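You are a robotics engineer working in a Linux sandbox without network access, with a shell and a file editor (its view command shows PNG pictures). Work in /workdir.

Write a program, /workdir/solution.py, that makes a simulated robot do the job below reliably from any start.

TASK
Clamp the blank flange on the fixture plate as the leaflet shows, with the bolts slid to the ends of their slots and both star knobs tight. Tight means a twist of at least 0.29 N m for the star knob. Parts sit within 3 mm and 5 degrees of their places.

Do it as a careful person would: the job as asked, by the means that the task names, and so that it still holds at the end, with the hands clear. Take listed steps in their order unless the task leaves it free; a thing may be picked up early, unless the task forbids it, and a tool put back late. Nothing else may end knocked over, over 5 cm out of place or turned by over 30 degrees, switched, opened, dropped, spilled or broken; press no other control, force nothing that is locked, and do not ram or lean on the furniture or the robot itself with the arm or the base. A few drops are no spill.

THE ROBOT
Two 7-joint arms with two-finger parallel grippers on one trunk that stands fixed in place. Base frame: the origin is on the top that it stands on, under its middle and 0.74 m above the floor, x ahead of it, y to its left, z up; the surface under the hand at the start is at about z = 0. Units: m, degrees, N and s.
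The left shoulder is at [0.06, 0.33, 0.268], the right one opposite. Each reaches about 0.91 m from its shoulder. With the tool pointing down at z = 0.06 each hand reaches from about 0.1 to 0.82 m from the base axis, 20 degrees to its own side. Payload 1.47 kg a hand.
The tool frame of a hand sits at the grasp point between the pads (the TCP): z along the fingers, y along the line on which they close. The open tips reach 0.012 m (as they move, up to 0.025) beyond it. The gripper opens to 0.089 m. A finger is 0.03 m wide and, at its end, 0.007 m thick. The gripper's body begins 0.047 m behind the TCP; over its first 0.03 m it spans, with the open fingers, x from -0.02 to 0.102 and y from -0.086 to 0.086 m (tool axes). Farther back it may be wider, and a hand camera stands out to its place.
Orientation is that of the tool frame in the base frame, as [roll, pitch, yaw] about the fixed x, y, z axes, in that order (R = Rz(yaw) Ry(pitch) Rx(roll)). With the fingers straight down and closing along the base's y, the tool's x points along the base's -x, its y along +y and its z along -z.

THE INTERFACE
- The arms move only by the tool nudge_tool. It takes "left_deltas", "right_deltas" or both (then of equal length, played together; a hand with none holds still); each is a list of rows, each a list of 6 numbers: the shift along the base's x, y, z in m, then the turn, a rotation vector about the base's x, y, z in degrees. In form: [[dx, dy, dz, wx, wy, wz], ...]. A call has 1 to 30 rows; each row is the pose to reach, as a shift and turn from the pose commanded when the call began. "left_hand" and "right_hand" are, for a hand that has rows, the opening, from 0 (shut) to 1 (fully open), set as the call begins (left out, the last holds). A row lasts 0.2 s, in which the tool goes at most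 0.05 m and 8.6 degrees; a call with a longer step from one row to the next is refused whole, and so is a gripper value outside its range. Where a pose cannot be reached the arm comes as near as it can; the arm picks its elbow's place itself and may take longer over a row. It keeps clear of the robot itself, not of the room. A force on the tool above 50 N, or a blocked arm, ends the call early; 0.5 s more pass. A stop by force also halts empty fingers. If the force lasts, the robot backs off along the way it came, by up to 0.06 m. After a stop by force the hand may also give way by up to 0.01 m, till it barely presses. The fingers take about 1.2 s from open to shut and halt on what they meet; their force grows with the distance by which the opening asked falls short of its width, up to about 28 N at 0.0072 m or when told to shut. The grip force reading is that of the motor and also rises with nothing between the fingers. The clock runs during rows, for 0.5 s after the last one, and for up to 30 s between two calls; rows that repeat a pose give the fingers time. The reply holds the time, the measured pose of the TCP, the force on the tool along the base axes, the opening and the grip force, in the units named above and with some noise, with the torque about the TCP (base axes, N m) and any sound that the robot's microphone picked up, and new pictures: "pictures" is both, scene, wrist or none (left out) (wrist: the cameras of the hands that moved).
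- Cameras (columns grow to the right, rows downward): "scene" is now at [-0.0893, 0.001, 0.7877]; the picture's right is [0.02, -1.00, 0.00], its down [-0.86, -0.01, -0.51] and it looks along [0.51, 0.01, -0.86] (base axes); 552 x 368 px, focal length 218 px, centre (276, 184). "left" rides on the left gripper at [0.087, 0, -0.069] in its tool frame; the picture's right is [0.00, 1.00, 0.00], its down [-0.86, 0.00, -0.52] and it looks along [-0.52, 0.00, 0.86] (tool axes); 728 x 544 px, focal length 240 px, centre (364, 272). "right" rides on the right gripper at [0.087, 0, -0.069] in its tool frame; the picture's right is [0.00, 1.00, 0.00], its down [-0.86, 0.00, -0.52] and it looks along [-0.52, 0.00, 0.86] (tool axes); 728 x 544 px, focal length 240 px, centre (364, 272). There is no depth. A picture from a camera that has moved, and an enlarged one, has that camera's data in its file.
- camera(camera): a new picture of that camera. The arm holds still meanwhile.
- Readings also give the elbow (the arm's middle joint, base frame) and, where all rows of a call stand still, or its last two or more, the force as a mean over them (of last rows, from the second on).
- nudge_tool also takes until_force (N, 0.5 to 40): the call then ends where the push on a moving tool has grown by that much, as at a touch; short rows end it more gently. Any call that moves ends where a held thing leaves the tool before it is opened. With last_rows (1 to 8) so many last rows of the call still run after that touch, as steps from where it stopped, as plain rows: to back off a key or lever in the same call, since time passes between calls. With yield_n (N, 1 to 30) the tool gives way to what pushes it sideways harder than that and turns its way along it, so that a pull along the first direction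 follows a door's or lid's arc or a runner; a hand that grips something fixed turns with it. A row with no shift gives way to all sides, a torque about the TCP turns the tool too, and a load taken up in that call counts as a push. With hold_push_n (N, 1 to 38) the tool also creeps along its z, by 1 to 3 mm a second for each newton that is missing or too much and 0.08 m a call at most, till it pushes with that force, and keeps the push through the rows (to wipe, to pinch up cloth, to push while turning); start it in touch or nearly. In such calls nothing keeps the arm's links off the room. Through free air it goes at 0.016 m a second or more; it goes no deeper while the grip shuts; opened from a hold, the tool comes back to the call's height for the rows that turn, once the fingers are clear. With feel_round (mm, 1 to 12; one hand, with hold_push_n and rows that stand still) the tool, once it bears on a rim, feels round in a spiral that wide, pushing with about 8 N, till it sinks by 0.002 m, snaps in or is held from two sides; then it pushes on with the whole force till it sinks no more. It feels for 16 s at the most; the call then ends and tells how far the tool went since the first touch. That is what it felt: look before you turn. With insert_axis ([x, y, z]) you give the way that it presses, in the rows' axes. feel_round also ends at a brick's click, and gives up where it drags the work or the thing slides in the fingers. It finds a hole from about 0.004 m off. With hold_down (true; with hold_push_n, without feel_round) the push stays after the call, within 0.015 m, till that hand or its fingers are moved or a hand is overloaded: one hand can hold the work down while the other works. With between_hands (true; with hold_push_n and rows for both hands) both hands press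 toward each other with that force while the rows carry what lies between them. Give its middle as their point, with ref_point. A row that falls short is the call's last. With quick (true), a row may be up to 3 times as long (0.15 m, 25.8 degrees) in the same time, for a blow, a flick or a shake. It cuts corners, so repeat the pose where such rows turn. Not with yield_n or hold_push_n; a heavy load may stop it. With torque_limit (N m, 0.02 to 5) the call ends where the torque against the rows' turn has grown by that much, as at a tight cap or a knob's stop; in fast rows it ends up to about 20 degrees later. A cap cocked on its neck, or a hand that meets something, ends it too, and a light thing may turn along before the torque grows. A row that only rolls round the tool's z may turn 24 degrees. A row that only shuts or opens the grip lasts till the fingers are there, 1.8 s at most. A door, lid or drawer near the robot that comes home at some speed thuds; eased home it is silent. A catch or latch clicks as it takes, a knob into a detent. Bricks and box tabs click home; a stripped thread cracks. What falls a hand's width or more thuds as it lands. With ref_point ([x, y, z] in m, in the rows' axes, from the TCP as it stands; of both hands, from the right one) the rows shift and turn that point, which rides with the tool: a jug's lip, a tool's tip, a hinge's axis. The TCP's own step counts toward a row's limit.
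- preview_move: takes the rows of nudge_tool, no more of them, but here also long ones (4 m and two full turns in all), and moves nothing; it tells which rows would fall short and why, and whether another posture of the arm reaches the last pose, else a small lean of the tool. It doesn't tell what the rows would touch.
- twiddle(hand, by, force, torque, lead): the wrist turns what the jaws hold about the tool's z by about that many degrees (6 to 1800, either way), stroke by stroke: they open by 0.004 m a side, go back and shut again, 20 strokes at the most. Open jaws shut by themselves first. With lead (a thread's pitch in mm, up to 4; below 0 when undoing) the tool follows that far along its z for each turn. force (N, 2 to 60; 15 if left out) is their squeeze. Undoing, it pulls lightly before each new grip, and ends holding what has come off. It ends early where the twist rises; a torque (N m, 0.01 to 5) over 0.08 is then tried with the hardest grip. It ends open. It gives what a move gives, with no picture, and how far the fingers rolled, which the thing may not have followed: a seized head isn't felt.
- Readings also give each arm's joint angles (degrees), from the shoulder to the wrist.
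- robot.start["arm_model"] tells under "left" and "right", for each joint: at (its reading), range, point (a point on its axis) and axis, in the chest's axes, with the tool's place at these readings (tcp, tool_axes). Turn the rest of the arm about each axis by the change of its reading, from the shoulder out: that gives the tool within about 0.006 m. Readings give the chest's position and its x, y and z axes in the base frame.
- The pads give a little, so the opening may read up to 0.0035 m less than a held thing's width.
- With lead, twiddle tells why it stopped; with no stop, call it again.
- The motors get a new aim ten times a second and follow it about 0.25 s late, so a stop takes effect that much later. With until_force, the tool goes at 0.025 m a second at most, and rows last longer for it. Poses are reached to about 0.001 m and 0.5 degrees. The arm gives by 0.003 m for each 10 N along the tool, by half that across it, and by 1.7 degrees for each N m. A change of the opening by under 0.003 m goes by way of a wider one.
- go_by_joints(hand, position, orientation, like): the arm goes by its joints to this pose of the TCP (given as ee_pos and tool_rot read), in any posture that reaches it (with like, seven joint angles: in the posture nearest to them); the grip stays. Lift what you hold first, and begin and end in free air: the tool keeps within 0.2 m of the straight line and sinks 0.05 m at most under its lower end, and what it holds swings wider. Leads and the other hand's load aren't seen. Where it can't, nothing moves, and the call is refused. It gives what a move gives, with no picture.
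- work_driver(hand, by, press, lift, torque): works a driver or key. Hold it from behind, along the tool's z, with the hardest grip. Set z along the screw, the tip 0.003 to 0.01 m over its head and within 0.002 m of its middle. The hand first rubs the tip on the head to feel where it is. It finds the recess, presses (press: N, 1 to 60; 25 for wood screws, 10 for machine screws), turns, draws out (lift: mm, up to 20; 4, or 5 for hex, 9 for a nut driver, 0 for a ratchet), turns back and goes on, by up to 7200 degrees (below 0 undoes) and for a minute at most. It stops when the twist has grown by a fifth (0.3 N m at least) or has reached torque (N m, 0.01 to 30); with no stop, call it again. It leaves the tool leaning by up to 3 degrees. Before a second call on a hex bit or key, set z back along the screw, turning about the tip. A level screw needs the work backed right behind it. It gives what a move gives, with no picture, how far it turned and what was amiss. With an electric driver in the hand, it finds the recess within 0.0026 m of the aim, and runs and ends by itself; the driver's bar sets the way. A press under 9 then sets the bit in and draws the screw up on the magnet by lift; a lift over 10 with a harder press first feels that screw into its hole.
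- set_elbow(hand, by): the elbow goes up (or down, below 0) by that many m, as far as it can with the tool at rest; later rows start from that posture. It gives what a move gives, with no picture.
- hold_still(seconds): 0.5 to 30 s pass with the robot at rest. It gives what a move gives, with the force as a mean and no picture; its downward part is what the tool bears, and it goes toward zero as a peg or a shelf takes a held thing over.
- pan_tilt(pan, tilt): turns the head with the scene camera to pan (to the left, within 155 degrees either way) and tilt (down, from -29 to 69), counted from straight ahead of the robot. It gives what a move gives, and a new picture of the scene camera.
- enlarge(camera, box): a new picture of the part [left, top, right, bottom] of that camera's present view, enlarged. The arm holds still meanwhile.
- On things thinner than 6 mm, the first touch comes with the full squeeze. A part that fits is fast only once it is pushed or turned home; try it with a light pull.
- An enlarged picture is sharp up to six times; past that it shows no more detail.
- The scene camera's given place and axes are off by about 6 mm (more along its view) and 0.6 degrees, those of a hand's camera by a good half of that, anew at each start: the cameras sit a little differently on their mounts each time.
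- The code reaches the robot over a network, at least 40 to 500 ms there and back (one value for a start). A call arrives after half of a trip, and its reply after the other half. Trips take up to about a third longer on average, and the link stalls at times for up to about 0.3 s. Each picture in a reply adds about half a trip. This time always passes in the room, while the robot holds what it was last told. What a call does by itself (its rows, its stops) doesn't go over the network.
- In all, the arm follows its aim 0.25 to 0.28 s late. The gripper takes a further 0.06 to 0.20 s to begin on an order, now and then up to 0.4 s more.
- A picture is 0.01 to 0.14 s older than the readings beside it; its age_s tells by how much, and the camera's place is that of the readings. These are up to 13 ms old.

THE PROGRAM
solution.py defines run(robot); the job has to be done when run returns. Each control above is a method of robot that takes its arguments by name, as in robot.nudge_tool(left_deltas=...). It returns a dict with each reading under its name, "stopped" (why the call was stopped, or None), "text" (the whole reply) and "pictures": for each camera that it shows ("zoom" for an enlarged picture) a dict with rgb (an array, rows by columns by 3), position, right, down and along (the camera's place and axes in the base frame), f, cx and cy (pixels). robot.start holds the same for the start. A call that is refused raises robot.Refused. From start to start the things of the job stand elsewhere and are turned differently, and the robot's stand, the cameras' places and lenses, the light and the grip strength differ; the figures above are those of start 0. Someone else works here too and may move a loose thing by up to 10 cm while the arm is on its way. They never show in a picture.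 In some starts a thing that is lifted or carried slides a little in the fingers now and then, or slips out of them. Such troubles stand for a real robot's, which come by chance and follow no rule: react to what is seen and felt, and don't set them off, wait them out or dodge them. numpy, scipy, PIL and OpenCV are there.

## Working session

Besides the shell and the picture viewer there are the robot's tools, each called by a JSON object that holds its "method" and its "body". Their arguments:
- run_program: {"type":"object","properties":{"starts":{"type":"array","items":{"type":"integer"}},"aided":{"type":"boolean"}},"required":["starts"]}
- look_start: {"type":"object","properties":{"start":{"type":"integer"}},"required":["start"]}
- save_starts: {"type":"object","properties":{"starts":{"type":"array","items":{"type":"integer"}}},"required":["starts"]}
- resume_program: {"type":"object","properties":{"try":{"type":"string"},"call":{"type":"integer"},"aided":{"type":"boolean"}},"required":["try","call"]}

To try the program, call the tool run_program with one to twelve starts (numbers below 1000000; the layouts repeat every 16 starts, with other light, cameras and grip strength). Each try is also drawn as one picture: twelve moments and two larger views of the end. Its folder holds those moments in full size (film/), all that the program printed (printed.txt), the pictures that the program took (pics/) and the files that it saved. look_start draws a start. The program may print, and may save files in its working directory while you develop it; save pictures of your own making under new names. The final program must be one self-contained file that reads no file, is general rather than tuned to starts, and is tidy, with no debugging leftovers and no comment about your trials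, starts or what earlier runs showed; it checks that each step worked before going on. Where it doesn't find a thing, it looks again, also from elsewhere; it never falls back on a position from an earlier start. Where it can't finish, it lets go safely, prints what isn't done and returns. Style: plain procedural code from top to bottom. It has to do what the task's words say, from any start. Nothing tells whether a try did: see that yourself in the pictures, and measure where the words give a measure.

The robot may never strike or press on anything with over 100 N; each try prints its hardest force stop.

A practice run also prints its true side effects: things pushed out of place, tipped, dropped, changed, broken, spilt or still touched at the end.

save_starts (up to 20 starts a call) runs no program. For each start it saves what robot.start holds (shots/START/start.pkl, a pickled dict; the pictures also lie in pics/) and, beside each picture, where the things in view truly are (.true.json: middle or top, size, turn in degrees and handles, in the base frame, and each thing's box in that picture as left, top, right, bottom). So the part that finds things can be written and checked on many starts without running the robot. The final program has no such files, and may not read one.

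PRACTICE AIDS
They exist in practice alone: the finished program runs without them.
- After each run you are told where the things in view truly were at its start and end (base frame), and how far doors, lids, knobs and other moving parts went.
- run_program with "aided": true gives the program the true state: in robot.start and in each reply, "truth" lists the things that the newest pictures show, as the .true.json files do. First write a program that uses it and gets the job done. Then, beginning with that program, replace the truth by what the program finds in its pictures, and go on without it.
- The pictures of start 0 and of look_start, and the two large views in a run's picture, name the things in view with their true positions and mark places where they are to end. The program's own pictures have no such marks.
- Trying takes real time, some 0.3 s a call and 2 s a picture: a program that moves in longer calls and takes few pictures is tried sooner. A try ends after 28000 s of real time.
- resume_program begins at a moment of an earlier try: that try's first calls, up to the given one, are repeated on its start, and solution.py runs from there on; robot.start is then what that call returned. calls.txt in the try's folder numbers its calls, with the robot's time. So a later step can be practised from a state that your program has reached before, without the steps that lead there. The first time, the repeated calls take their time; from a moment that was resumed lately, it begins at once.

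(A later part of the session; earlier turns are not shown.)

```bash
cd /workdir; cat src/70_plan.py src/80_handle.py
```

```text
# ---------------------------------------------------------------- choosing a grip

# In mm and degrees: the width between the pads, the height of the pinch on the part, how far the
# finger tips reach past the pinch, and the step between the tool's yaws on the part.
GRIPS = dict(bolt=(11.7, 64, 14, 15), post=(23.6, 24, 7, 15), plug=(29.4, 33, 10, 15), flange=(47.8, 22, 9.5, 15),
             strap=(28.2, 8, 6, 180), washer=(27.8, 5.5, 4, 15), knob=(45.2, 23.5, 10, 60))
SPARE = 0.014
HOVER = 0.06
TIGHT_SPOT = -0.003


def width_of(name):
    return GRIPS[name][0] * MM


@functools.cache
def grips(name, fallen=False):
    """The tool's poses on a part, in the part's frame, each after its cost; the best come first."""
    _, height, depth, step = GRIPS[name]
    pitches = (0, -10, 10, -20, 20, -30, 30, -45, 45, -60, 60, -90, 90)
    shares, drops = ((1, 0.5, 0.1), (0, 20, 40) if name == 'bolt' else (0,)) if fallen else ((1, 0.5), (0,))
    options = []
    for yaw, pitch, aside, share, drop in itertools.product(range(0, 360, step), pitches, (0, 10, -10), shares, drops):
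        pad = np.array([aside * MM, 0, tip_reach(width_of(name)) - depth * share * MM])
        options.append((abs(pitch) / 8 + abs(aside) / 7 + 3 * (1 - share) + drop / 30,
                        pointing_down(UP * (height - drop) * MM, yaw) @ frame(turn=(0, pitch, 0)) @ frame(-pad)))
    return sorted(options, key=lambda option: option[0])


def strain(job, hand, opening, poses, cloud):
    """What it costs to have the gripper at some poses: little where there is room, infinite where it can't be."""
    arm, body = job['arms'][hand], gripper_shape(round(opening / MM))
    if lowest(body, poses[0]) < 0.0018 or poses[0][2, 2] > -0.45:
        return np.inf
    costs = []
    for pose in poses:
        angles = posture(arm, pose)
        if angles is None:
            return np.inf
        elbow, wrist, _ = arm_chain(arm, angles)
        room = min(clearance(body, shifted(pose, UP * 0.004), cloud) - 0.004, arm_clearance(job, elbow, wrist, pose))
        own_room = clearance(gripper_shape(round(opening / MM), with_camera=False), pose, job['keep_off'])
        across = min(bearing(job, other_hand(hand), point)[0] for point in (wrist, pose[:3, 3]))
        if room < 0 or own_room < -0.003 or across < 0.18:
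            return np.inf
        limit = np.minimum(angles - arm['limits'][:, 0], arm['limits'][:, 1] - angles)[:6].min()
        costs.append(np.interp(room, [0, 0.004], [2, 0]) + np.interp(own_room, [-0.003, 0.002, 0.02], [10, 2, 0])
                     + np.interp(across, [0.18, 0.27], [10, 0]) + np.interp(limit, [3, 12], [2, 0])
                     + np.interp(np.linalg.norm(wrist - arm['shoulder']), [0.5, 0.62], [0, 1.5]) + abs(angles[6]) / 300)
    return max(costs)


def backed_off(pose, distance):
    return pose @ frame(-UP * distance)


def pick_strain(job, hand, name, pose, cloud):
    """The cost of coming to a grip, and the opening for it.

    Narrow fingers fit into a tight spot; wide open, they pass on both sides of an arm's base."""
    way = [backed_off(pose, HOVER * share) for share in (0, 0.25, 0.5, 1)]
    usual, narrow = width_of(name) + SPARE, width_of(name) + 0.006
    if lowest(gripper_shape(round(usual / MM)), pose) < 0.0018 or posture(job['arms'][hand], pose) is None:
        return np.inf, usual
    room, options = clearance(gripper_shape(round(usual / MM)), pose, cloud), [(0, usual)]
    if room < 0.0018:
        options.append((4, narrow))
    elif bearing(job, hand, pose[:3, 3])[0] < 0.13:
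        options.append((2, FULLY_OPEN))
    return min((extra + strain(job, hand, opening, way, cloud), opening) for extra, opening in options)


def place_strain(job, hand, name, pose, entry, cloud):
    return strain(job, hand, width_of(name) + SPARE, [shifted(pose, UP * rise) for rise in (0, entry + 0.03)], cloud)


def was_refused(job, hand, pose):
    return any(hand == other and np.linalg.norm(pose[:3, 3] - refused[:3, 3]) < 0.02 and np.linalg.norm(turn_of(pose @ inverse(refused))) < 18
               for other, refused in job['refused'])


def has_fallen(part):
    return lean_of(part['pose']) > 15


def choose_grip(job, part, targets, entry, suits=None):
    """The hand, grip and target with which a part is best taken from where it is to one of some targets."""
    name, best = part['name'], dict(cost=np.inf)
    here, there = obstacles(job['things']), obstacles(others(job, part))
    for (cost, grip), hand in itertools.product(grips(name, has_fallen(part)), HANDS):
        pose = part['pose'] @ grip
        if cost >= best['cost']:
            break
        if abs(pose[2, 1]) > 0.52 or was_refused(job, hand, pose):
            continue
        pick_cost, opening = pick_strain(job, hand, name, pose, here)
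        cost += pick_cost + 8 * abs(pose[2, 1]) + 0.5 * (hand in job['parked'])
        for target in targets:
            if cost < best['cost'] and (suits is None or suits(hand, target @ grip)) and not was_refused(job, hand, target @ grip):
                total = cost + place_strain(job, hand, name, target @ grip, entry, there)
                if total < best['cost']:
                    best = dict(cost=total, part=part, hand=hand, grip=grip, opening=opening, target=target, entry=entry)
    return best


def cheapest(plans):
    return min(plans, key=lambda plan: plan['cost'], default=dict(cost=np.inf))


def alike(name, pose):
    """The poses in which a part looks the same as in the given one."""
    return [pose @ frame(turn=UP * yaw) for yaw in range(0, 360, PERIODS.get(name, 30))]


# ---------------------------------------------------------------- handling one part

def in_reach(job, hand, pose):
    row = row_to(job, hand, pose)
    text = job['robot'].preview_move(**{f'{hand}_deltas': [(row * share).tolist() for share in (0.5, 1)]})['text']
    return 'fall short' not in text


def confirm(job, hand, part):
    """Measures a resting part afresh from where the hand is; tells whether it shows there."""
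    name, middle = part['name'], frame(middle_of(part))
    view = among(hand_view(job, hand, middle[:3, 3], MODELS[name]['radius'] + 0.025), others(job, part))
    if lowest(MODELS[name], part['pose']) > 0.004:
        return measure_on_plate(job, part, [view]) > SHOWS
    yaws = (0, 180) if name == 'strap' else (0,)
    pose, score = examine(name, [middle @ frame(turn=UP * yaw) @ inverse(middle) @ part['pose'] for yaw in yaws], [view], 0.008)
    if score > SURE:
        part['pose'] = pose
    return score > SURE


def feel_down(job, hand, name):
    """Sets the finger tips down on what a low part lies on, so that they hold all of its height."""
    if opening_of(job, hand) > width_of(name) + SPARE + 0.003:
        set_fingers(job, hand, width_of(name) + SPARE)
    nudge(job, hand, [0, 0, -0.006, 0, 0, 0], 10, until_force=2.5)


def take(job, plan):
    """Shuts the fingers on a part with the planned grip."""
    part, hand = plan['part'], plan['hand']
    name, planned = part['name'], part['pose'] @ plan['grip']
    ready_fingers(job, hand, plan['opening'])
    if not (travel(job, hand, backed_off(planned, HOVER), TIGHT_SPOT) and in_reach(job, hand, planned)):
        job['refused'].append((hand, planned))
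        park(job, hand)
        raise Trouble(f'the {hand} arm does not reach the {name}')
    if not confirm(job, hand, part):
        job['refused'].append((hand, planned))
        raise lost(part)
    pose = part['pose'] @ plan['grip']
    if np.linalg.norm(pose[:3, 3] - planned[:3, 3]) > 0.004 or np.linalg.norm(turn_of(pose @ inverse(planned))) > 12:
        raise Trouble(f'the {name} has shifted')
    if not all(glide(job, hand, backed_off(pose, distance), step, until_force=6) for distance, step in ((0.035, 0.01), (0.006, 0.005), (0, 0.003))):
        glide(job, hand, backed_off(pose, HOVER))
        job['refused'].append((hand, planned))
        raise Trouble(f'the fingers meet something at the {name}')
    if lowest(gripper_shape(round(width_of(name) / MM)), pose) < lowest(MODELS[name], part['pose']) + 0.005:
        feel_down(job, hand, name)
    off = apply(inverse(tool_pose(job, hand)), pose[:3, 3])
    set_fingers(job, hand, 0)
    if abs(opening_of(job, hand) - width_of(name)) > 0.003:
        set_fingers(job, hand, max(opening_of(job, hand) + SPARE, plan['opening']))
        glide(job, hand, backed_off(pose, HOVER))
        raise lost(part)
    job['held'] = dict(part=part, hand=hand, grip=plan['grip'] @ frame(-off * [1, 0, 1]))


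def lift(job):
    """Lifts the held part and sees whether it has come along; from the fixture it goes straight up, as it may be on a bolt."""
    hand, height = job['held']['hand'], lowest(MODELS[job['held']['part']['name']], held_pose(job))
    if height > 0.008:
        free = glide(job, hand, shifted(tool_pose(job, hand), UP * max(CLEAR_HEIGHT - height, 0.025)), step=0.004, until_force=SNAG)
    else:
        free = draw_up(job, hand, 0.025)
    if measure_hold(job) > 0.012 or not free:
        let_down(job)


def measure_hold(job):
    """Measures how the part sits between the fingers; gives how far it has slid or swivelled there."""
    check_hold(job)
    held, before = job['held'], held_pose(job)
    model, tool = MODELS[held['part']['name']], tool_pose(job, held['hand'])
    view = among(hand_view(job, held['hand'], apply(before, model['middle']), model['radius'] + 0.015), others(job, held['part']))
    pinch, angles = tool @ frame(UP * 0.015), np.arange(-18, 19, 3)
    swivels = [pinch @ frame(turn=(0, angle, 0)) @ inverse(pinch) @ before for angle in angles]
    aside = unit(np.cross(UP, tool[:3, 1]))
    axes = np.c_[aside, tool[:3, 1], np.cross(aside, tool[:3, 1])]
    steps = level_shifts(0.006, 0.018, 0.0005) + (0, 0.01, 0)
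    slides = steps @ axes[:, [0, 2, 1]].T
    doubts = np.minimum(abs(steps), 0.012) @ [40, 8, 0] + 0.015 * abs(angles)[:, None]
    scores = np.array([edge_scores(model, swivel, view, slides, 0.0006) for swivel in swivels]) - doubts
    i, j = np.unravel_index(scores.argmax(), scores.shape)
    pose = fit(model, shifted(swivels[i], slides[j]), [view], [0.3, 0.3, 0.3, 0, 0.5, 1], axes, reaches=(1.2, 0.8))
    held['grip'] = inverse(pose) @ tool
    return apart(model, pose, before)


def carry(job, pose):
    """Brings the held part to a pose in free air, allowing for how it sits in the fingers; tells whether there was a way."""
    held = job['held']
    for _ in range(3):
        if not travel(job, held['hand'], pose @ held['grip'], TIGHT_SPOT):
            return False
        measure_hold(job)
        if apart(MODELS[held['part']['name']], held_pose(job), pose) < 0.003:
            break
    return True


def push_to(job, pose, force=4):
    """Moves the held part slowly toward a pose till it meets something; gives its height over that pose."""
    glide(job, job['held']['hand'], pose @ job['held']['grip'], step=0.0012, until_force=force)
    check_hold(job)
    return (held_pose(job) - pose)[2, 3]


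def lower(job, target, entry):
    """Lowers the held part into its target; tells whether it went in.

    If it is held up it is rubbed round the rim; a bolt would swivel at that, and is tried to both sides instead."""
    hand, name = job['held']['hand'], job['held']['part']['name']
    across = job['plate']['pose'][:3, 1] * MM

    def home():
        return (held_pose(job) - target)[2, 3] < min(0.0035, entry / 2)

    for _ in range(3):
        if not carry(job, shifted(target, UP * (entry + 0.008))):
            break
        for aside in (0, 0, 0.8, -0.8, 1.6, -1.6) if name == 'bolt' else (0,):
            above = shifted(target, UP * (entry + 0.0025) + across * aside)
            for _ in range(2):
                glide(job, hand, above @ job['held']['grip'], step=0.004)
            push_to(job, shifted(held_pose(job), UP * -(entry + 0.006)), force=3.5)
            if home():
                return True
        for _ in range(0 if name == 'bolt' else 2):
            nudge(job, hand, np.zeros(6), 3, hold_push_n=7, feel_round=4, insert_axis=[0, 0, -1])
            check_hold(job)
            if home():
                return True
        glide(job, hand, shifted(tool_pose(job, hand), UP * (target[2, 3] + entry + 0.008 - held_pose(job)[2, 3])), step=0.005)
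    return False


def let_go(job):
    """Opens the fingers and draws the hand up from the part."""
    part, hand = job['held']['part'], job['held']['hand']
    part['pose'], job['held'] = held_pose(job), None
    set_fingers(job, hand, width_of(part['name']) + SPARE)
    glide(job, hand, shifted(backed_off(tool_pose(job, hand), 0.02), UP * 0.03), step=0.012)


def let_down(job):
    """Lowers the held part straight down till it bears, and lets it go there; it has to be found anew."""
    part = job['held']['part']
    depth = lowest(MODELS[part['name']], held_pose(job)) + 0.005
    nudge(job, job['held']['hand'], [0, 0, -depth, 0, 0, 0], 30, until_force=3)
    let_go(job)
    raise lost(part)


def set_down(job, target):
    """Sets the held part down on the table; tells whether there was a way."""
    part = job['held']['part']
    if not carry(job, shifted(target, UP * 0.012)):
        return False
    push_to(job, shifted(target, UP * -0.005), force=3)
    let_go(job)
    part['pose'] = target
    return True


def open_spots(job, part):
    """Three open places for a part that the hands reach straight from above, near its way to the plate."""
    spots = apply(job['plate']['pose'], level_shifts(0.24, 0.52, 0.04))
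    spots = spots[[0.27 < bearing(job, nearer_hand(job, spot), spot)[0] < 0.5 and spot[0] > 0.12 for spot in spots]]
    rooms = np.linalg.norm(obstacles(job['things'])[::3, None, :2] - spots[:, :2], axis=2).min(0)
    spots = spots[rooms > min(MODELS[part['name']]['radius'] + 0.05, np.sort(rooms)[-6])]
    ways_there = np.linalg.norm(spots - middle_of(part), axis=1) + np.linalg.norm(spots - job['plate']['pose'][:3, 3], axis=1)
    return spots[np.argsort(ways_there)][:6:2]


def upright_places(job, part):
    return [pose for spot in open_spots(job, part) for pose in alike(part['name'], frame(spot))]


def lying_places(job, part):
    """Poses in which a fallen part lies on an open place, across the line from the nearer arm."""
    centred, poses = shifted(part['pose'], -middle_of(part)), []
    for spot, across in itertools.product(open_spots(job, part), (90, -90)):
        out = spot - job['arms'][nearer_hand(job, spot)]['shoulder']
        pose = frame(turn=UP * (across + np.degrees(np.arctan2(out[1], out[0]) - np.arctan2(centred[1, 2], centred[0, 2])))) @ centred
        poses.append(shifted(pose, spot - UP * lowest(MODELS[part['name']], pose)))
    return poses


def plan_relay(job, part):
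    """A plan to set a part on an open place from where it can be taken better: upright if that can be done."""
    plan = choose_grip(job, part, upright_places(job, part), 0)
    if plan['cost'] > 15 and has_fallen(part):
        plan = cheapest([plan, choose_grip(job, part, lying_places(job, part), 0)])
    return dict(plan, cost=plan['cost'] + 6, relay=True)


def put_away(job):
    """Sets the held part down on an open place, or else where it came from, or else where it is."""
    held = job['held']
    part, cloud = held['part'], obstacles(others(job, held['part']))
    places = sorted(upright_places(job, part), key=lambda place: place_strain(job, held['hand'], part['name'], place @ held['grip'], 0, cloud))
    if not any(set_down(job, place) for place in places[:3] + [part['pose']]):
        let_down(job)


def find_again(job, part):
    """Looks for a lost part near its last place."""
    job['things'] = others(job, part)
    place = middle_of(part) * [1, 1, 0]
    views = look_at(job, place, 0.2, 3, height=0.18)
    for fallen in (False, True):
        if missing(job)[part['name']]:
            find_parts(job, views, place, (0.2, 0.2), fallen)


def look_everywhere(job, name, seats):
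    """Looks for what is missing of a kind all over the table, and then on the plate and in some seats."""
    views = []
    for turn in (0, 20):
        if missing(job)[name]:
            views += [view for hand in HANDS for view in look_over_table(job, hand, turn)]
        for fallen in (False, True):
            if missing(job)[name]:
                search_table(job, views, fallen)
        if missing(job)[name]:
            search_plate(job, name, seats)
```

```bash
cd /workdir; cat src/85_steps.py src/90_run.py; cat devtail.py; cat drop2.py drop.py
```

```text
# ---------------------------------------------------------------- the steps of the leaflet

# In the leaflet's order and in mm: a seat's distance to either side of the plate's middle, its
# height, and how far the part is lowered after it first meets anything.
SEATS = dict(bolt=(87, 12, 22), post=(128, 22, 12), plug=(0, 20, 14), flange=(0, 44, 22),
             strap=(95.5, 54, 36), washer=(87, 68, 22), knob=(87, 76, 4.2))
STEPS = [(name, side) for name, (aside, _, _) in SEATS.items() for side in ((1, -1) if aside else (1,))]
SIDE_NAMES = {1: ' on the left', -1: ' on the right'}
POCKET = np.array([-0.068, 0, 0])
GIVE = np.array([0.15, 0.15, 0.3]) * MM
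THREAD_START = 0.0098
LEAD = 0.00175
SNUG, TIGHT = 0.12, 0.46

# How far from its seat a part may be (mm along the plate's axes, and degrees) when it has entered
# it, as a bolt anywhere in its slot or a knob anywhere on its thread; and when it is home.
ENTERED = dict(bolt=(75, 4, 4, 15), strap=(10, 3, 3, 18), washer=(4, 4, 4, 15), knob=(5, 5, 12, 15))
HOME = dict(ENTERED, bolt=(2, 4, 4, 15), strap=(2.5, 3, 3, 4))


def seat_of(job, name, side):
    aside, height, _ = SEATS[name]
    return job['plate']['pose'] @ frame((0, aside * side * MM, height * MM), UP * -90 * side)


def mouth_of(job, name, side):
    """Where a part comes to rest when it is lowered: a bolt before its slot, a knob on top of its thread."""
    mouth = seat_of(job, name, side)
    if name in ('washer', 'knob'):
        mouth[:2, 3] += 0.75 * (job['seated']['bolt', side]['pose'] - mouth)[:2, 3]
    return shifted(mouth, dict(bolt=job['plate']['pose'][:3, :3] @ POCKET, knob=UP * THREAD_START).get(name, 0 * UP))


def is_within(job, part, side, limits):
    """Whether a part is as near to its seat as the limits for its kind allow."""
    seat = seat_of(job, part['name'], side)
    angle = np.linalg.norm(turn_of(part['pose'] @ inverse(seat))) if part['name'] == 'strap' else lean_of(part['pose'])
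    offsets = abs((part['pose'] - seat)[:3, 3] @ job['plate']['pose'][:3, :3]) / MM
    return (np.r_[offsets, angle] < limits.get(part['name'], (3, 3, 3, 15))).all()


def suits_step(job, name, hand, pose):
    """Whether a tool pose will do at a seat: to push a bolt squarely, to hold all of a washer, to turn a knob."""
    if name == 'bolt':
        return abs(pose[:3, 1] @ job['plate']['pose'][:3, 0]) > 0.95
    if name == 'washer':
        return lean_of(pose) > 165
    if name == 'knob':
        angles = posture(job['arms'][hand], pose)
        return lean_of(pose) > 179 and angles is not None and angles[6] * job['arms'][hand]['signs'][6] < 20
    return True


def loose_parts(job, names):
    return [thing for thing in others(job, *job['seated'].values()) if thing['name'] in names]


def plan_step(job, name, side):
    """The best plan to bring a loose part of a kind to its seat, or else to a better place, or to clear the way to it."""
    parts, targets = loose_parts(job, [name]), alike(name, mouth_of(job, name, side))
    plan = cheapest(choose_grip(job, part, targets, SEATS[name][2] * MM, functools.partial(suits_step, job, name)) for part in parts)
    if plan['cost'] > 9:
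        plan = cheapest([plan, *(plan_relay(job, part) for part in parts if plan['cost'] == np.inf or not part.get('relayed'))])

    def distance(other):
        return min(np.linalg.norm(middle_of(other) - middle_of(part)) for part in parts)

    for other in sorted(loose_parts(job, SEATS), key=distance):
        if plan['cost'] == np.inf and 0 < distance(other) < 0.14 and not other.get('relayed'):
            plan = plan_relay(job, other)
    if plan['cost'] == np.inf:
        raise Stuck(f'there is no way to grip the {name}')
    return plan


def slide_home(job, seat):
    """Slides the held bolt along its slot till it meets the end, giving way to the slot's walls."""
    hand, along = job['held']['hand'], job['plate']['pose'][:3, 0]
    off = (seat - held_pose(job))[:3, 3] * [1, 1, 0]
    left = off @ along
    push_to(job, shifted(held_pose(job), off - along * left))
    for _ in range(8):
        force = reading(job, hand, 'contact_force')
        give = (force - along * (force @ along)) * GIVE
        nudge(job, hand, np.r_[along * min(left + 0.005, 0.026) + give, 0, 0, 0], 8, until_force=8)
        check_hold(job)
        before, left = left, (seat - held_pose(job))[:3, 3] @ along
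        if left < 0.002 and before - left < min(before + 0.005, 0.026) - 0.002:
            return
    raise Trouble('the bolt does not slide to the end of its slot')


def square_up(job, side):
    """Swings the held strap about its post till it has pushed the bolt to the slot's end, and then back to straight."""
    post = frame(seat_of(job, 'post', side)[:3, 3])
    for beyond in (3 * side, 0):
        turn = wrap(yaw_of(seat_of(job, 'strap', side)) + beyond - yaw_of(held_pose(job)))
        push_to(job, post @ frame(turn=UP * turn) @ inverse(post) @ held_pose(job), force=6)


def wound(job, hand):
    """How far the wrist is turned clockwise from the middle of its range."""
    return reading(job, hand, 'joint angles')[6] * job['arms'][hand]['signs'][6]


def screw_tight(job, seat):
    """Turns the held knob down its bolt, stroke by stroke, and then tight."""
    hand, left = job['held']['hand'], np.clip((held_pose(job) - seat)[2, 3], 0, THREAD_START)
    last_height = seat[2, 3] + grips('knob')[0][1][2, 3]
    height, snug = last_height + left, left < 0.003
    for _ in range(16):
        if not snug:
            turn, before = 125 - wound(job, hand), wound(job, hand)
            snug = not nudge(job, hand, [0, 0, -LEAD * turn / 360, 0, 0, -turn], int(np.ceil(turn / 20)), torque_limit=SNUG)
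            height = max(height - LEAD * (wound(job, hand) - before) / 360, last_height)
            check_hold(job)
        twists = [0, 0]
        while snug and wound(job, hand) < 150:
            nudge(job, hand, [0, 0, 0, 0, 0, -5])
            twists.append(abs(reading(job, hand, 'moment')[2]))
            if min(twists[-2:]) > TIGHT - 0.03 and np.mean(twists[-2:]) > TIGHT:
                return
            snug = len(twists) < 8 or np.mean(twists[-3:]) > SNUG / 2
        held, job['held'] = job['held'], None
        set_fingers(job, hand, 0.062)
        turn = (wound(job, hand) + 130) // 60 * 60
        nudge(job, hand, [0, 0, 0, 0, 0, turn], int(np.ceil(turn / 22)))
        glide(job, hand, pointing_down((*seat[:2, 3], height), yaw_of(tool_pose(job, hand))))
        set_fingers(job, hand, 0)
        job['held'] = dict(held, grip=grips('knob')[0][1])
        check_hold(job)
    raise Trouble('the knob does not get tight')


def check_seat(job, hand, part, side):
    """Makes sure that a part that was let go sits in its seat, and sees whether it has dragged the bolt."""
    name, seat = part['name'], seat_of(job, part['name'], side)
    part['pose'] = frame((*part['pose'][:2, 3], seat[2, 3]), UP * yaw_of(part['pose']))
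    middle, half_width = middle_of(part), MODELS[name]['radius'] + 0.025
    views = [hand_view(job, hand, middle, half_width)]
    if measure_on_plate(job, part, views) < SHOWS or not is_within(job, part, side, HOME):
        views = look_at(job, middle, half_width, 2, middle[2] + 0.09)
        if measure_on_plate(job, part, views) < SHOWS:
            raise lost(part)
    if name in ('strap', 'washer'):
        measure_on_plate(job, job['seated']['bolt', side], views)
    if not is_within(job, part, side, HOME):
        raise Trouble(f'the {name} is not quite in its place')


def bring(job, plan):
    """Takes a part from where it rests and lowers it into its seat, or sets it down on a better place."""
    part, target = plan['part'], plan['target']
    take(job, plan)
    lift(job)
    if not (set_down(job, target) if plan.get('relay') else lower(job, target, plan['entry'])):
        job['refused'].append((plan['hand'], target @ plan['grip']))
        raise Trouble(f'the {part["name"]} does not go into its place')


def take_in_place(job, part, side):
    """Grips a part that has entered its seat; gives the plan."""
    target = frame(seat_of(job, part['name'], side)[:3, 3], UP * yaw_of(part['pose']))
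    plan = choose_grip(job, part, [target], 0, functools.partial(suits_step, job, part['name']))
    if plan['cost'] == np.inf:
        raise Stuck(f'there is no way to grip the {part["name"]} again')
    take(job, plan)
    return plan


def free_hands(job):
    """Lets go of a held part that has entered a seat; sets any other down."""
    if job['held'] is None:
        return
    if any(is_within(job, dict(job['held']['part'], pose=held_pose(job)), side, ENTERED) for side in (1, -1)):
        let_go(job)
    else:
        put_away(job)


def recover(job, name, side):
    """Frees the hands after a trouble, and finds what is lost or still missing for a step."""
    free_hands(job)
    for part in [thing for thing in job['things'] if thing.get('lost')]:
        find_again(job, part)
    look_everywhere(job, name, [seat_of(job, name, side), mouth_of(job, name, side)])
    if missing(job)[name]:
        raise Stuck(f'a {name} is not to be found')


def try_step(job, name, side):
    """One attempt at a step; gives the part if it is then in its seat."""
    recover(job, name, side)
    entered = [part for part in loose_parts(job, [name]) if is_within(job, part, side, ENTERED)]
    if entered and name not in ('bolt', 'strap', 'knob'):
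        return entered[0]
    if entered:
        plan = take_in_place(job, entered[0], side)
    else:
        plan = plan_step(job, name, side)
        bring(job, plan)
    if plan.get('relay'):
        plan['part']['relayed'] = not has_fallen(plan['part'])
        return None
    if name == 'bolt':
        slide_home(job, seat_of(job, name, side))
    if name == 'strap':
        square_up(job, side)
    if name == 'knob':
        screw_tight(job, seat_of(job, name, side))
    let_go(job)
    check_seat(job, plan['hand'], plan['part'], side)
    return plan['part']


def fit_part(job, name, side):
    """Does one step of the leaflet on one side."""
    for _ in range(12):
        try:
            part = try_step(job, name, side)
            if part is not None:
                job['seated'][name, side] = part
                return
        except Trouble as trouble:
            print(f'{trouble}; trying again')
    raise Stuck(f'the {name} does not come into its place')


def stand_clear(job):
    """Sets down what is still held, and takes both arms to the sides."""
    for _ in range(3):
        try:
            free_hands(job)
            for hand in HANDS:
                park(job, hand)
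            return
        except (Stuck, job['robot'].Refused) as trouble:
            print(f'while standing clear: {trouble}')


def run(robot):
    arms = {hand: arm_model(robot.start, hand) for hand in HANDS}
    body = [dict(name='mast', pose=frame())] + [dict(name='column', pose=frame(arm['shoulder'] * [1, 1, 0])) for arm in arms.values()]
    job = dict(robot=robot, now=dict(robot.start), arms=arms, things=body, mounts=dict.fromkeys(HANDS, MOUNT),
               tints={hand: {} for hand in HANDS}, held=None, parked=set(), refused=[], seated={},
               keep_off=obstacles([dict(column, name='keep_off') for column in body[1:]]))
    try:
        clear_the_view(job)
        find_plate_and_leaflet(job)
        survey(job)
        for name, side in STEPS:
            fit_part(job, name, side)
        # The second strap may have settled the flange under the first, so the first knob is tried once more.
        del job['seated']['knob', 1]
        fit_part(job, 'knob', 1)
        print('The flange is clamped and both knobs are tight.')
    except Exception as reason:
        print(f'Stopped: {reason}.')
        print('Not done:', ', '.join(name + SIDE_NAMES[side] * bool(SEATS[name][0]) for name, side in STEPS if (name, side) not in job['seated']))
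    stand_clear(job)


# ---- development logging
import pickle, time, traceback
np.set_printoptions(precision=4, suppress=True, linewidth=200)
_LOG, _SNAP, _J = [], [], {}
_NAMES = {'centring plug': 'plug', 'blank flange': 'flange', 'heel post': 'post', 'slot bolt': 'bolt', 'clamp strap': 'strap', 'thick washer': 'washer', 'star knob': 'knob', 'pin holder': 'holder'}
_OUT = open('debug.txt', 'w')


def _p(*a):
    print(f'[{_J.get("n", 0)}]', *a, file=_OUT, flush=True)


class _Spy:
    def __init__(self, robot):
        self.r, self.start, self.Refused = robot, robot.start, robot.Refused
        _LOG.append(('start', {}, self.slim(robot.start)))

    def slim(self, reply):
        out = dict(reply)
        out['pictures'] = {k: {a: b for a, b in p.items() if a != 'rgb'} for k, p in (reply.get('pictures') or {}).items()}
        return out

    def __getattr__(self, name):
        def go(**kw):
            _J['n'] = _J.get('n', 0) + 1
            try:
                reply = getattr(self.r, name)(**kw)
            except self.Refused as e:
                _LOG.append((name, kw, {'refused': str(e)}))
                _p('   REFUSED', name, kw.get('hand'), np.round(kw.get('position', 0), 3), np.round(kw.get('like', 0)), str(e)[:140])
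                raise
            _LOG.append((name, kw, self.slim(reply)))
            reply = dict(reply)
            if reply.get('pictures'):
                _J['truth'] = reply.get('truth')
            reply.pop('truth', None)
            if name == 'preview_move' and 'fall short' in reply['text']:
                _p('   preview', reply['text'][:400])
            if reply.get('stopped') and not ('until_force' in kw and 'as was asked' in reply['stopped']) or 'feel_round' in kw:
                _p('   stop', name, {k: v for k, v in kw.items() if 'deltas' not in k and k not in ('like', 'orientation', 'position')}, reply['stopped'], [l[:200] for l in reply['text'].split('\n') if 'felt' in l or 'sound' in l or 'heard' in l])
            return reply
        return go


def _true(name, pose):
    T = [t for t in _J.get('truth') or [] if _NAMES.get(t['name']) == name]
    if not T:
        return ''
    m = apply(pose, MODELS[name]['middle'])
    t = min(T, key=lambda t: np.linalg.norm(t['centre'] - m))
    return f"err {((m - t['centre']) * 1000).round(1)} yaw {wrap(yaw_of(pose) - t['yaw'] - 180 * (name == 'strap'), PERIODS.get(name, 1)):.1f} tilt {lean_of(pose):.1f}/{t['tilt']}"


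def _after(fname, report, before=None):
    f = globals()[fname]

    def g(*a, **k):
        b = before(*a, **k) if before else None
        _J['b' + fname] = b
        try:
            r = f(*a, **k)
        except Stuck as e:
            _p(fname, 'raises', type(e).__name__, e)
            raise
        except Exception:
            _p(fname, 'CRASH', traceback.format_exc())
            raise
        t = report(r, *a, **k)
        if t:
            _p(fname, t)
        return r
    globals()[fname] = g


def _snap(job, *a):
    _J['job'] = job
    _SNAP.append((_J.get('n', 0), a, pickle.dumps({k: v for k, v in job.items() if k not in ('robot', 'now')})))
    _p('=====', *a, 't', job['now']['time'])


def _last_examine(r, name, poses, views, reach):
    _J['examine'] = r[1]


def _hold(r, job):
    h = job['held']
    d = inverse(h['grip'])[:3, 3] - inverse(_J['bmeasure_hold'])[:3, 3]
    return f"change {(d * 1000).round(1)} {turn_of(inverse(h['grip']) @ _J['bmeasure_hold']).round(1)} {_true(h['part']['name'], held_pose(job))}"


_after('examine', _last_examine)
_after('match', lambda r, *a: _J.setdefault('m', []).append(r))
_after('calibrate', lambda r, *a: f'{r[0][:2, 3]} {yaw_of(r[0]):.2f} score {r[2]:.2f}')
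_after('detect', lambda r, *a: ' '.join(f"{p['name']}({p['pose'][0, 3]:.3f},{p['pose'][1, 3]:.3f},{lean_of(p['pose']):.0f}) {p['score']:.2f}" for p in r) or 'nothing')
_after('fit_part', lambda r, *a: None, _snap)
_after('try_step', lambda r, *a: None)
_after('survey', lambda r, *a: None)
_after('plan_step', lambda r, *a: f"{r['hand']} cost {r['cost']:.1f} relay {r.get('relay')} open {r['opening']:.3f} at {r['part']['pose'][:3, 3]} pitch {180 - lean_of(r['grip']):.0f} yaw {yaw_of(r['target'] @ r['grip']):.0f}")
_after('confirm', lambda r, job, hand, part: f"{r} {_J.get('examine', 0):.2f} moved {((part['pose'][:3, 3] - _J['bconfirm']) * 1000).round(1)} {_true(part['name'], part['pose'])}", lambda job, hand, part: part['pose'][:3, 3].copy())
_after('check_hold', lambda r, job: None)
_after('feel_down', lambda r, job, hand, name: f"z {reading(job, hand, 'ee_pos')[2]} F {reading(job, hand, 'contact_force')} {bool(job['now']['stopped'])}")
_after('take_in_place', lambda r, job, part, side: f"{r['hand']} cost {r['cost']:.1f}")
_after('search_plate', lambda r, job, name, seats: f'missing {missing(job)[name]}')
_after('put_away', lambda r, job: 'done')
_after('let_down', lambda r, job: 'done')
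_after('find_again', lambda r, job, part: f"last {part['pose'][:3, 3]}")
_after('take', lambda r, job, plan: f"width {opening_of(job, plan['hand'])} z {reading(job, plan['hand'], 'ee_pos')[2]} F {reading(job, plan['hand'], 'contact_force')}")
_after('measure_hold', _hold, lambda job: job['held']['grip'])
_after('push_to', lambda r, job, *a, **k: f"left {((a[0] - held_pose(job))[:3, 3] * 1000).round(1)} F {reading(job, job['held']['hand'], 'contact_force')} {'stop' if job['now']['stopped'] else ''}")
_after('nudge', lambda r, job, hand, row, rows=1, **k: k.get('until_force') == 8 and f"row {(np.array(row[:3]) * 1000).round(1)} at {(reading(job, hand, 'ee_pos') * 1000).round(1)} F {reading(job, hand, 'contact_force')} free {r}")
_after('lower', lambda r, job, target, entry: f"{r} off {((held_pose(job) - target)[:3, 3] * 1000).round(1)}")
_after('screw_tight', lambda r, job, axis: f"z {held_pose(job)[2, 3]:.4f} M {reading(job, job['held']['hand'], 'moment')}")
_after('check_seat', lambda r, job, hand, part, side: f"{((part['pose'] - seat_of(job, part['name'], side))[:3, 3] * 1000).round(1)}")
_after('measure_on_plate', lambda r, job, part, views: f"{part['name']} score {r:.2f} {part['pose'][:3, 3]} {_true(part['name'], part['pose'])}")
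_run = run


def run(robot):
    t = time.process_time()
    try:
        _run(_Spy(robot))
    except Exception:
        print(traceback.format_exc())
    import resource
    print('cpu', round(time.process_time() - t), 'MB', resource.getrusage(resource.RUSAGE_SELF).ru_maxrss // 1024)
    pickle.dump(_LOG, open('log.pkl', 'wb'))
    pickle.dump(_SNAP, open('snap.pkl', 'wb'))
    _OUT.close()


# ---- deliberate drops over the fixture
_lift, _fit_part, _DONE = lift, fit_part, {}


def _drop(job, hand, name):
    w = opening_of(job, hand)
    set_fingers(job, hand, w + 0.03)
    glide(job, hand, shifted(tool_pose(job, hand), UP * 0.06))
    held, job['held'] = job['held'], None
    things, job['things'] = job['things'], others(job, held['part'])
    a = _J['n']
    look_at(job, middle_of(job['plate']), 0.2, 3, height=0.17)
    b = _J['n']
    mine = [middle_of(t) for t in job['things'] if t['name'] == name]
    T = [t for t in _J.get('truth') or [] if _NAMES.get(t['name']) == name and all(np.linalg.norm(t['centre'] - m) > 0.008 for m in mine)]
    if T and T[0]['centre'][2] > 0.018:
        look_at(job, np.array(T[0]['centre']), MODELS[name]['radius'] + 0.025, 3, height=0.17)
    _SNAP.append((a, ('sample', name, a, b, _J['n'], T), pickle.dumps({k: v for k, v in job.items() if k not in ('robot', 'now')})))
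    _p('DROPPED', name, [(t['centre'], t['tilt'], t['yaw']) for t in T])
    job['things'] = things
    held['part']['pose'] = frame(_J['spot'])
    raise lost(held['part'])


def lift(job):
    _lift(job)
    name, hand = job['held']['part']['name'], job['held']['hand']
    seed = int(job['robot'].start['left_ee_pos'][0] * 1e4)
    rng = np.random.default_rng([seed, sum(_DONE.values())])
    chosen = _SETS[seed % len(_SETS)]
    if _DONE.get(name, 0) >= chosen.get(name, 0) or bearing(job, hand, tool_pose(job, hand)[:3, 3])[0] < 0.2 or lean_of(held_pose(job)) > 10:
        return
    _DONE[name] = _DONE.get(name, 0) + 1
    for _ in range(6):
        _J['spot'] = spot = apply(job['plate']['pose'], (rng.uniform(-0.06, 0.06), rng.uniform(-0.14, 0.14), 0.098))
        if travel(job, hand, shifted(tool_pose(job, hand), spot - held_pose(job)[:3, 3]), -0.003):
            _drop(job, hand, name)


def fit_part(job, name, side):
    try:
        _fit_part(job, name, side)
    except Stuck as e:
        print('GAVE UP', name, side, e)
        free_hands(job)
        COUNTS[name] = sum(t['name'] == name for t in job['things'])
        if name in ('bolt', 'plug', 'flange'):
            raise
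        job['seated'][name, side] = dict(name=name, pose=frame((0, 0, -1)))


_SETS = [dict(strap=2, washer=1, knob=1), dict(post=1, strap=1, washer=2, knob=1), dict(bolt=1, plug=1, strap=1, washer=1, knob=1), dict(post=1, flange=1, strap=1, washer=1, knob=1)]


# ---- deliberate drops
_lift, _slide, _DONE = lift, slide_home, set()


def _drop(job, hand):
    w = opening_of(job, hand)
    set_fingers(job, hand, w + 0.03)
    glide(job, hand, shifted(tool_pose(job, hand), UP * 0.06))
    set_fingers(job, hand, 0)
    _p('DROPPED', job['held']['part']['name'], [(t['centre'], t['tilt'], t['yaw']) for t in _LOG[-1][2].get('truth') or [] if _NAMES.get(t['name']) == job['held']['part']['name']])
    check_hold(job)


def lift(job):
    _lift(job)
    name, hand = job['held']['part']['name'], job['held']['hand']
    rng = np.random.default_rng(int(job['robot'].start['left_ee_pos'][0] * 1e4) + len(_DONE))
    if name in _DONE or name not in _SAB or bearing(job, hand, tool_pose(job, hand)[:3, 3])[0] < 0.22:
        return
    _DONE.add(name)
    if _SAB[name] == 'plate':
        spot = apply(job['plate']['pose'], (rng.choice([-1, 1]) * rng.uniform(0.035, 0.06), rng.choice([-1, 1]) * rng.uniform(0.07, 0.135), 0.075))
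        travel(job, hand, shifted(tool_pose(job, hand), spot - held_pose(job)[:3, 3]), -0.003)
    else:
        tool = tool_pose(job, hand)
        pivot = frame(middle_of(dict(job['held']['part'], pose=held_pose(job))))
        turn = tool[:3, 1] * _SAB[name] * (1 if (frame(turn=tool[:3, 1] * 10) @ tool)[2, 0] > tool[2, 0] else -1)
        glide(job, hand, pivot @ frame(turn=turn) @ inverse(pivot) @ tool)
    _drop(job, hand)


def slide_home(job, seat):
    if 'slide' in _DONE or 'slide' not in _SAB:
        return _slide(job, seat)
    _DONE.add('slide')
    nudge(job, job['held']['hand'], [0.03, 0, 0, 0, 0, 0], 8, until_force=8)
    raise Trouble('sabotage')


_SAB = dict(bolt=42, post=35, plug=45, washer='plate', slide=1)
```

```bash
cd /workdir; ls; ls -d */ | head -50; ls tries 2>/dev/null | tail; cat t46.py; cat t50.py; cat slides.py
```

```text
__pycache__
a.txt
b.txt
base.py
build.sh
cal0.npy
cal0pic.npy
cal0tool.npy
cal16.pkl
core.py
data.py
dev.py
devrun.py
devtail.py
drop.py
drop2.py
e.py
ed.py
exp.py
exp1.py
fit2.py
fit3.py
fitplate.py
kin0.py
lay.py
mech.py
mont.py
old
over.py
p.out
pics
runs
shots
slides.py
solution.py
src
start0
stats.py
t.txt
t1.py
t10.py
t11.py
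t12.py
t2.py
t20.py
t21.py
t22.py
t23.py
t24.py
t25.py
t26.py
t27.py
t28.py
t29.py
t3.py
t30.py
t31.py
t32.py
t33.py
t34.py
t35.py
t36.py
t37.py
t38.py
t39.py
t4.py
t40.py
t41.py
t42.py
t43.py
t44.py
t45.py
t46.py
t47.py
t48.py
t49.py
t5.py
t50.py
t6.py
t7.py
t8.py
t9.py
unused.py
__pycache__/
old/
pics/
runs/
shots/
src/
start0/
from t45 import *
rng=np.random.default_rng(0)
for d in sorted(glob.glob('runs/02[4567]_start*')):
    try: log=pickle.load(open(d+'/log.pkl','rb'))
    except Exception: continue
    calls=[n for n,(name,kw,r) in enumerate(log) if name in('enlarge',) and any(t['tilt']>45 and t['name'] in NAMES and t['centre'][2]<0.02 for t in r.get('truth') or [])]
    if not calls: continue
    out=[]
    for n in calls[::max(1,len(calls)//10)]:
        job,V=views_between(d,n,n);v=V[0]
        if opening_of(job,v['hand'])<0.0255: continue
        for t in v['truth']:
            if t['tilt']>45 and t['name'] in NAMES and t['centre'][2]<0.02:
                name=NAMES[t['name']];c=np.array(t['centre'])*[1,1,0]
                if not in_sight(v,np.array([t['centre']]))[0]: continue
                _,s=examine(name,[shifted(x,c) for x in resting_poses(name,True)],[v],0.008)
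                neg=[]
                for k in range(6):
                    a=rng.uniform(0,6.3);p=c+0.045*np.array([np.cos(a),np.sin(a),0])*(1+MODELS[name]['radius']/0.04)/1.5
                    neg.append(examine(name,[shifted(x,p) for x in resting_poses(name,True)],[v],0.008)[1])
                out.append(f'{name}@{n} f{v["f"]:.0f} {s:.2f}/{max(neg):.2f}')
    print(d,'; '.join(out),flush=True)
from t45 import *
def samples(pat='runs/029_*'):
    out=[]
    for d in sorted(glob.glob(pat)):
        for n,a,blob in pickle.load(open(d+'/snap.pkl','rb')):
            if a[0]=='sample': out.append(dict(run=d,name=a[1],a=a[2],b=a[3],c=a[4],T=a[5],blob=blob))
    return out
def load(s):
    job,V=views_between(s['run'],s['a'],s['c'])
    j=pickle.loads(s['blob']);j['now']=job['now']
    return j,[v for v in V if v['call']<=s['b']],[v for v in V if v['call']>s['b']]
if __name__=='__main__':
    ims=[]
    for i,s in enumerate(samples()):
        j,far,close=load(s)
        if not close: continue
        im=cv2.resize(rgb_of(close[-1]),(320,240),interpolation=cv2.INTER_AREA)
        cv2.putText(im,f"{i} {s['run'][-4:]} {s['name']} z{s['T'][0]['centre'][2]*1000:.0f} t{s['T'][0]['tilt']}",(4,16),0,0.55,(255,255,0),2);ims.append(im)
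    print(len(ims),len(samples()));sheet(ims,6)
import pickle, numpy as np, sys, glob, os
from scipy.spatial.transform import Rotation as R
for d in sorted(sum((glob.glob(f'runs/{p}_*') for p in sys.argv[1:]),[])):
    if not os.path.exists(d+'/log.pkl'): continue
    L=pickle.load(open(d+'/log.pkl','rb'))
    print('###',d); lifts=0
    cur=None
    for i,(n,kw,r) in enumerate(L):
        if 'time' not in r or not r.get('truth'): continue
        for h in ('left','right'):
            if h+'_ee_pos' not in r: continue
            p=np.array(r[h+'_ee_pos']); Rm=R.from_euler('xyz',r[h+'_tool_rot'],degrees=True).as_matrix()
            if kw.get(h+'_hand')==0 and r[h+'_gripper_width']>0.005:
                t=min(r['truth'],key=lambda t:np.linalg.norm(np.array(t['centre'])-p))
                cur=dict(h=h,name=t['name'],off=Rm.T@(np.array(t['centre'])-p),t0=r['time'],i0=i,p=p,pl=p,c=np.array(t['centre']),tl=r['time'],w=r[h+'_gripper_width'])
                lifts+= t['centre'][2]<0.045
            elif cur and cur['h']==h:
                if kw.get(h+'_hand'): cur=None; continue
                T=[t for t in r['truth'] if t['name']==cur['name']]
                if not T: continue
                t=min(T,key=lambda t:np.linalg.norm(np.array(t['centre'])-p-Rm@cur['off']))
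                off=Rm.T@(np.array(t['centre'])-p)
                dd=(off-cur['off'])*1000
                if np.linalg.norm(dd)>2.0 and np.linalg.norm(dd)<60 or r[h+'_gripper_width']<0.003:
                    print(f"  {i} {n[:5]} {cur['name']:14s} +{i-cur['i0']} t {cur['tl']-cur['t0']:.1f}-{r['time']-cur['t0']:.1f} rise {cur['pl'][2]-cur['p'][2]:.3f}-{p[2]-cur['p'][2]:.3f} far {np.linalg.norm((cur['pl']-cur['p'])[:2]):.2f}-{np.linalg.norm((p-cur['p'])[:2]):.2f} tool {dd.round(1)} world {(Rm@dd).round(1)} w {cur['w']}->{r[h+'_gripper_width']}", 'F' if 'until_force' in kw or 'hold_push_n' in kw else '')
                    cur['off']=off
                    if r[h+'_gripper_width']<0.003: cur=None; continue
                cur['pl'],cur['tl']=p,r['time']
    print('  lifts',lifts)
```

```bash
cd /workdir; ls runs | sed 's/_.*//' | sort | uniq -c | tr '\n' ' '; echo; for d in runs/01[5-9]_* runs/02[0-8]_*; do [ -f $d/debug.txt ] && grep -H "check_hold raises" $d/debug.txt | head -3; done | sed 's/runs.//; s/.debug.txt//'
```

```text
      1 002       1 003       1 004       1 005       1 006       1 007       1 008       1 009       1 010       1 011       1 012       1 013       2 014       8 015       8 016       1 017       8 018       6 019       1 020       1 021       6 022       4 023       4 024       8 025       8 026       8 027       8 028       8 029 
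022_start261:[219] check_hold raises Lost the strap is not where it was
022_start270:[241] check_hold raises Lost the washer is not where it was
022_start270:[267] check_hold raises Lost the washer is not where it was
023_start272:[65] check_hold raises Trouble the bolt is not where it was
023_start272:[160] check_hold raises Trouble the post is not where it was
023_start274:[69] check_hold raises Trouble the bolt is not where it was
023_start278:[64] check_hold raises Trouble the bolt is not where it was
023_start278:[122] check_hold raises Trouble the washer is not where it was
023_start280:[69] check_hold raises Trouble the bolt is not where it was
024_start272:[65] check_hold raises Trouble the bolt is not where it was
024_start272:[168] check_hold raises Trouble the post is not where it was
024_start272:[299] check_hold raises Trouble the plug is not where it was
024_start274:[69] check_hold raises Trouble the bolt is not where it was
024_start274:[162] check_hold raises Trouble the post is not where it was
024_start278:[64] check_hold raises Trouble the bolt is not where it was
024_start278:[195] check_hold raises Trouble the plug is not where it was
024_start278:[334] check_hold raises Trouble the washer is not where it was
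024_start280:[69] check_hold raises Trouble the bolt is not where it was
024_start280:[178] check_hold raises Trouble the post is not where it was
024_start280:[328] check_hold raises Trouble the plug is not where it was
025_start1013:[189] check_hold raises Trouble the flange is not where it was
025_start1021:[250] check_hold raises Trouble the washer is not where it was
025_start1023:[250] check_hold raises Trouble the strap is not where it was
025_start1023:[313] check_hold raises Trouble the washer is not where it was
026_start1020:[203] check_hold raises Trouble the strap is not where it was
027_start1031:[135] check_hold raises Trouble the post is not where it was
027_start1037:[193] check_hold raises Trouble the post is not where it was
027_start1037:[338] check_hold raises Trouble the post is not where it was
027_start1037:[426] check_hold raises Trouble the flange is not where it was
028_start2053:[212] check_hold raises Trouble the strap is not where it was
```

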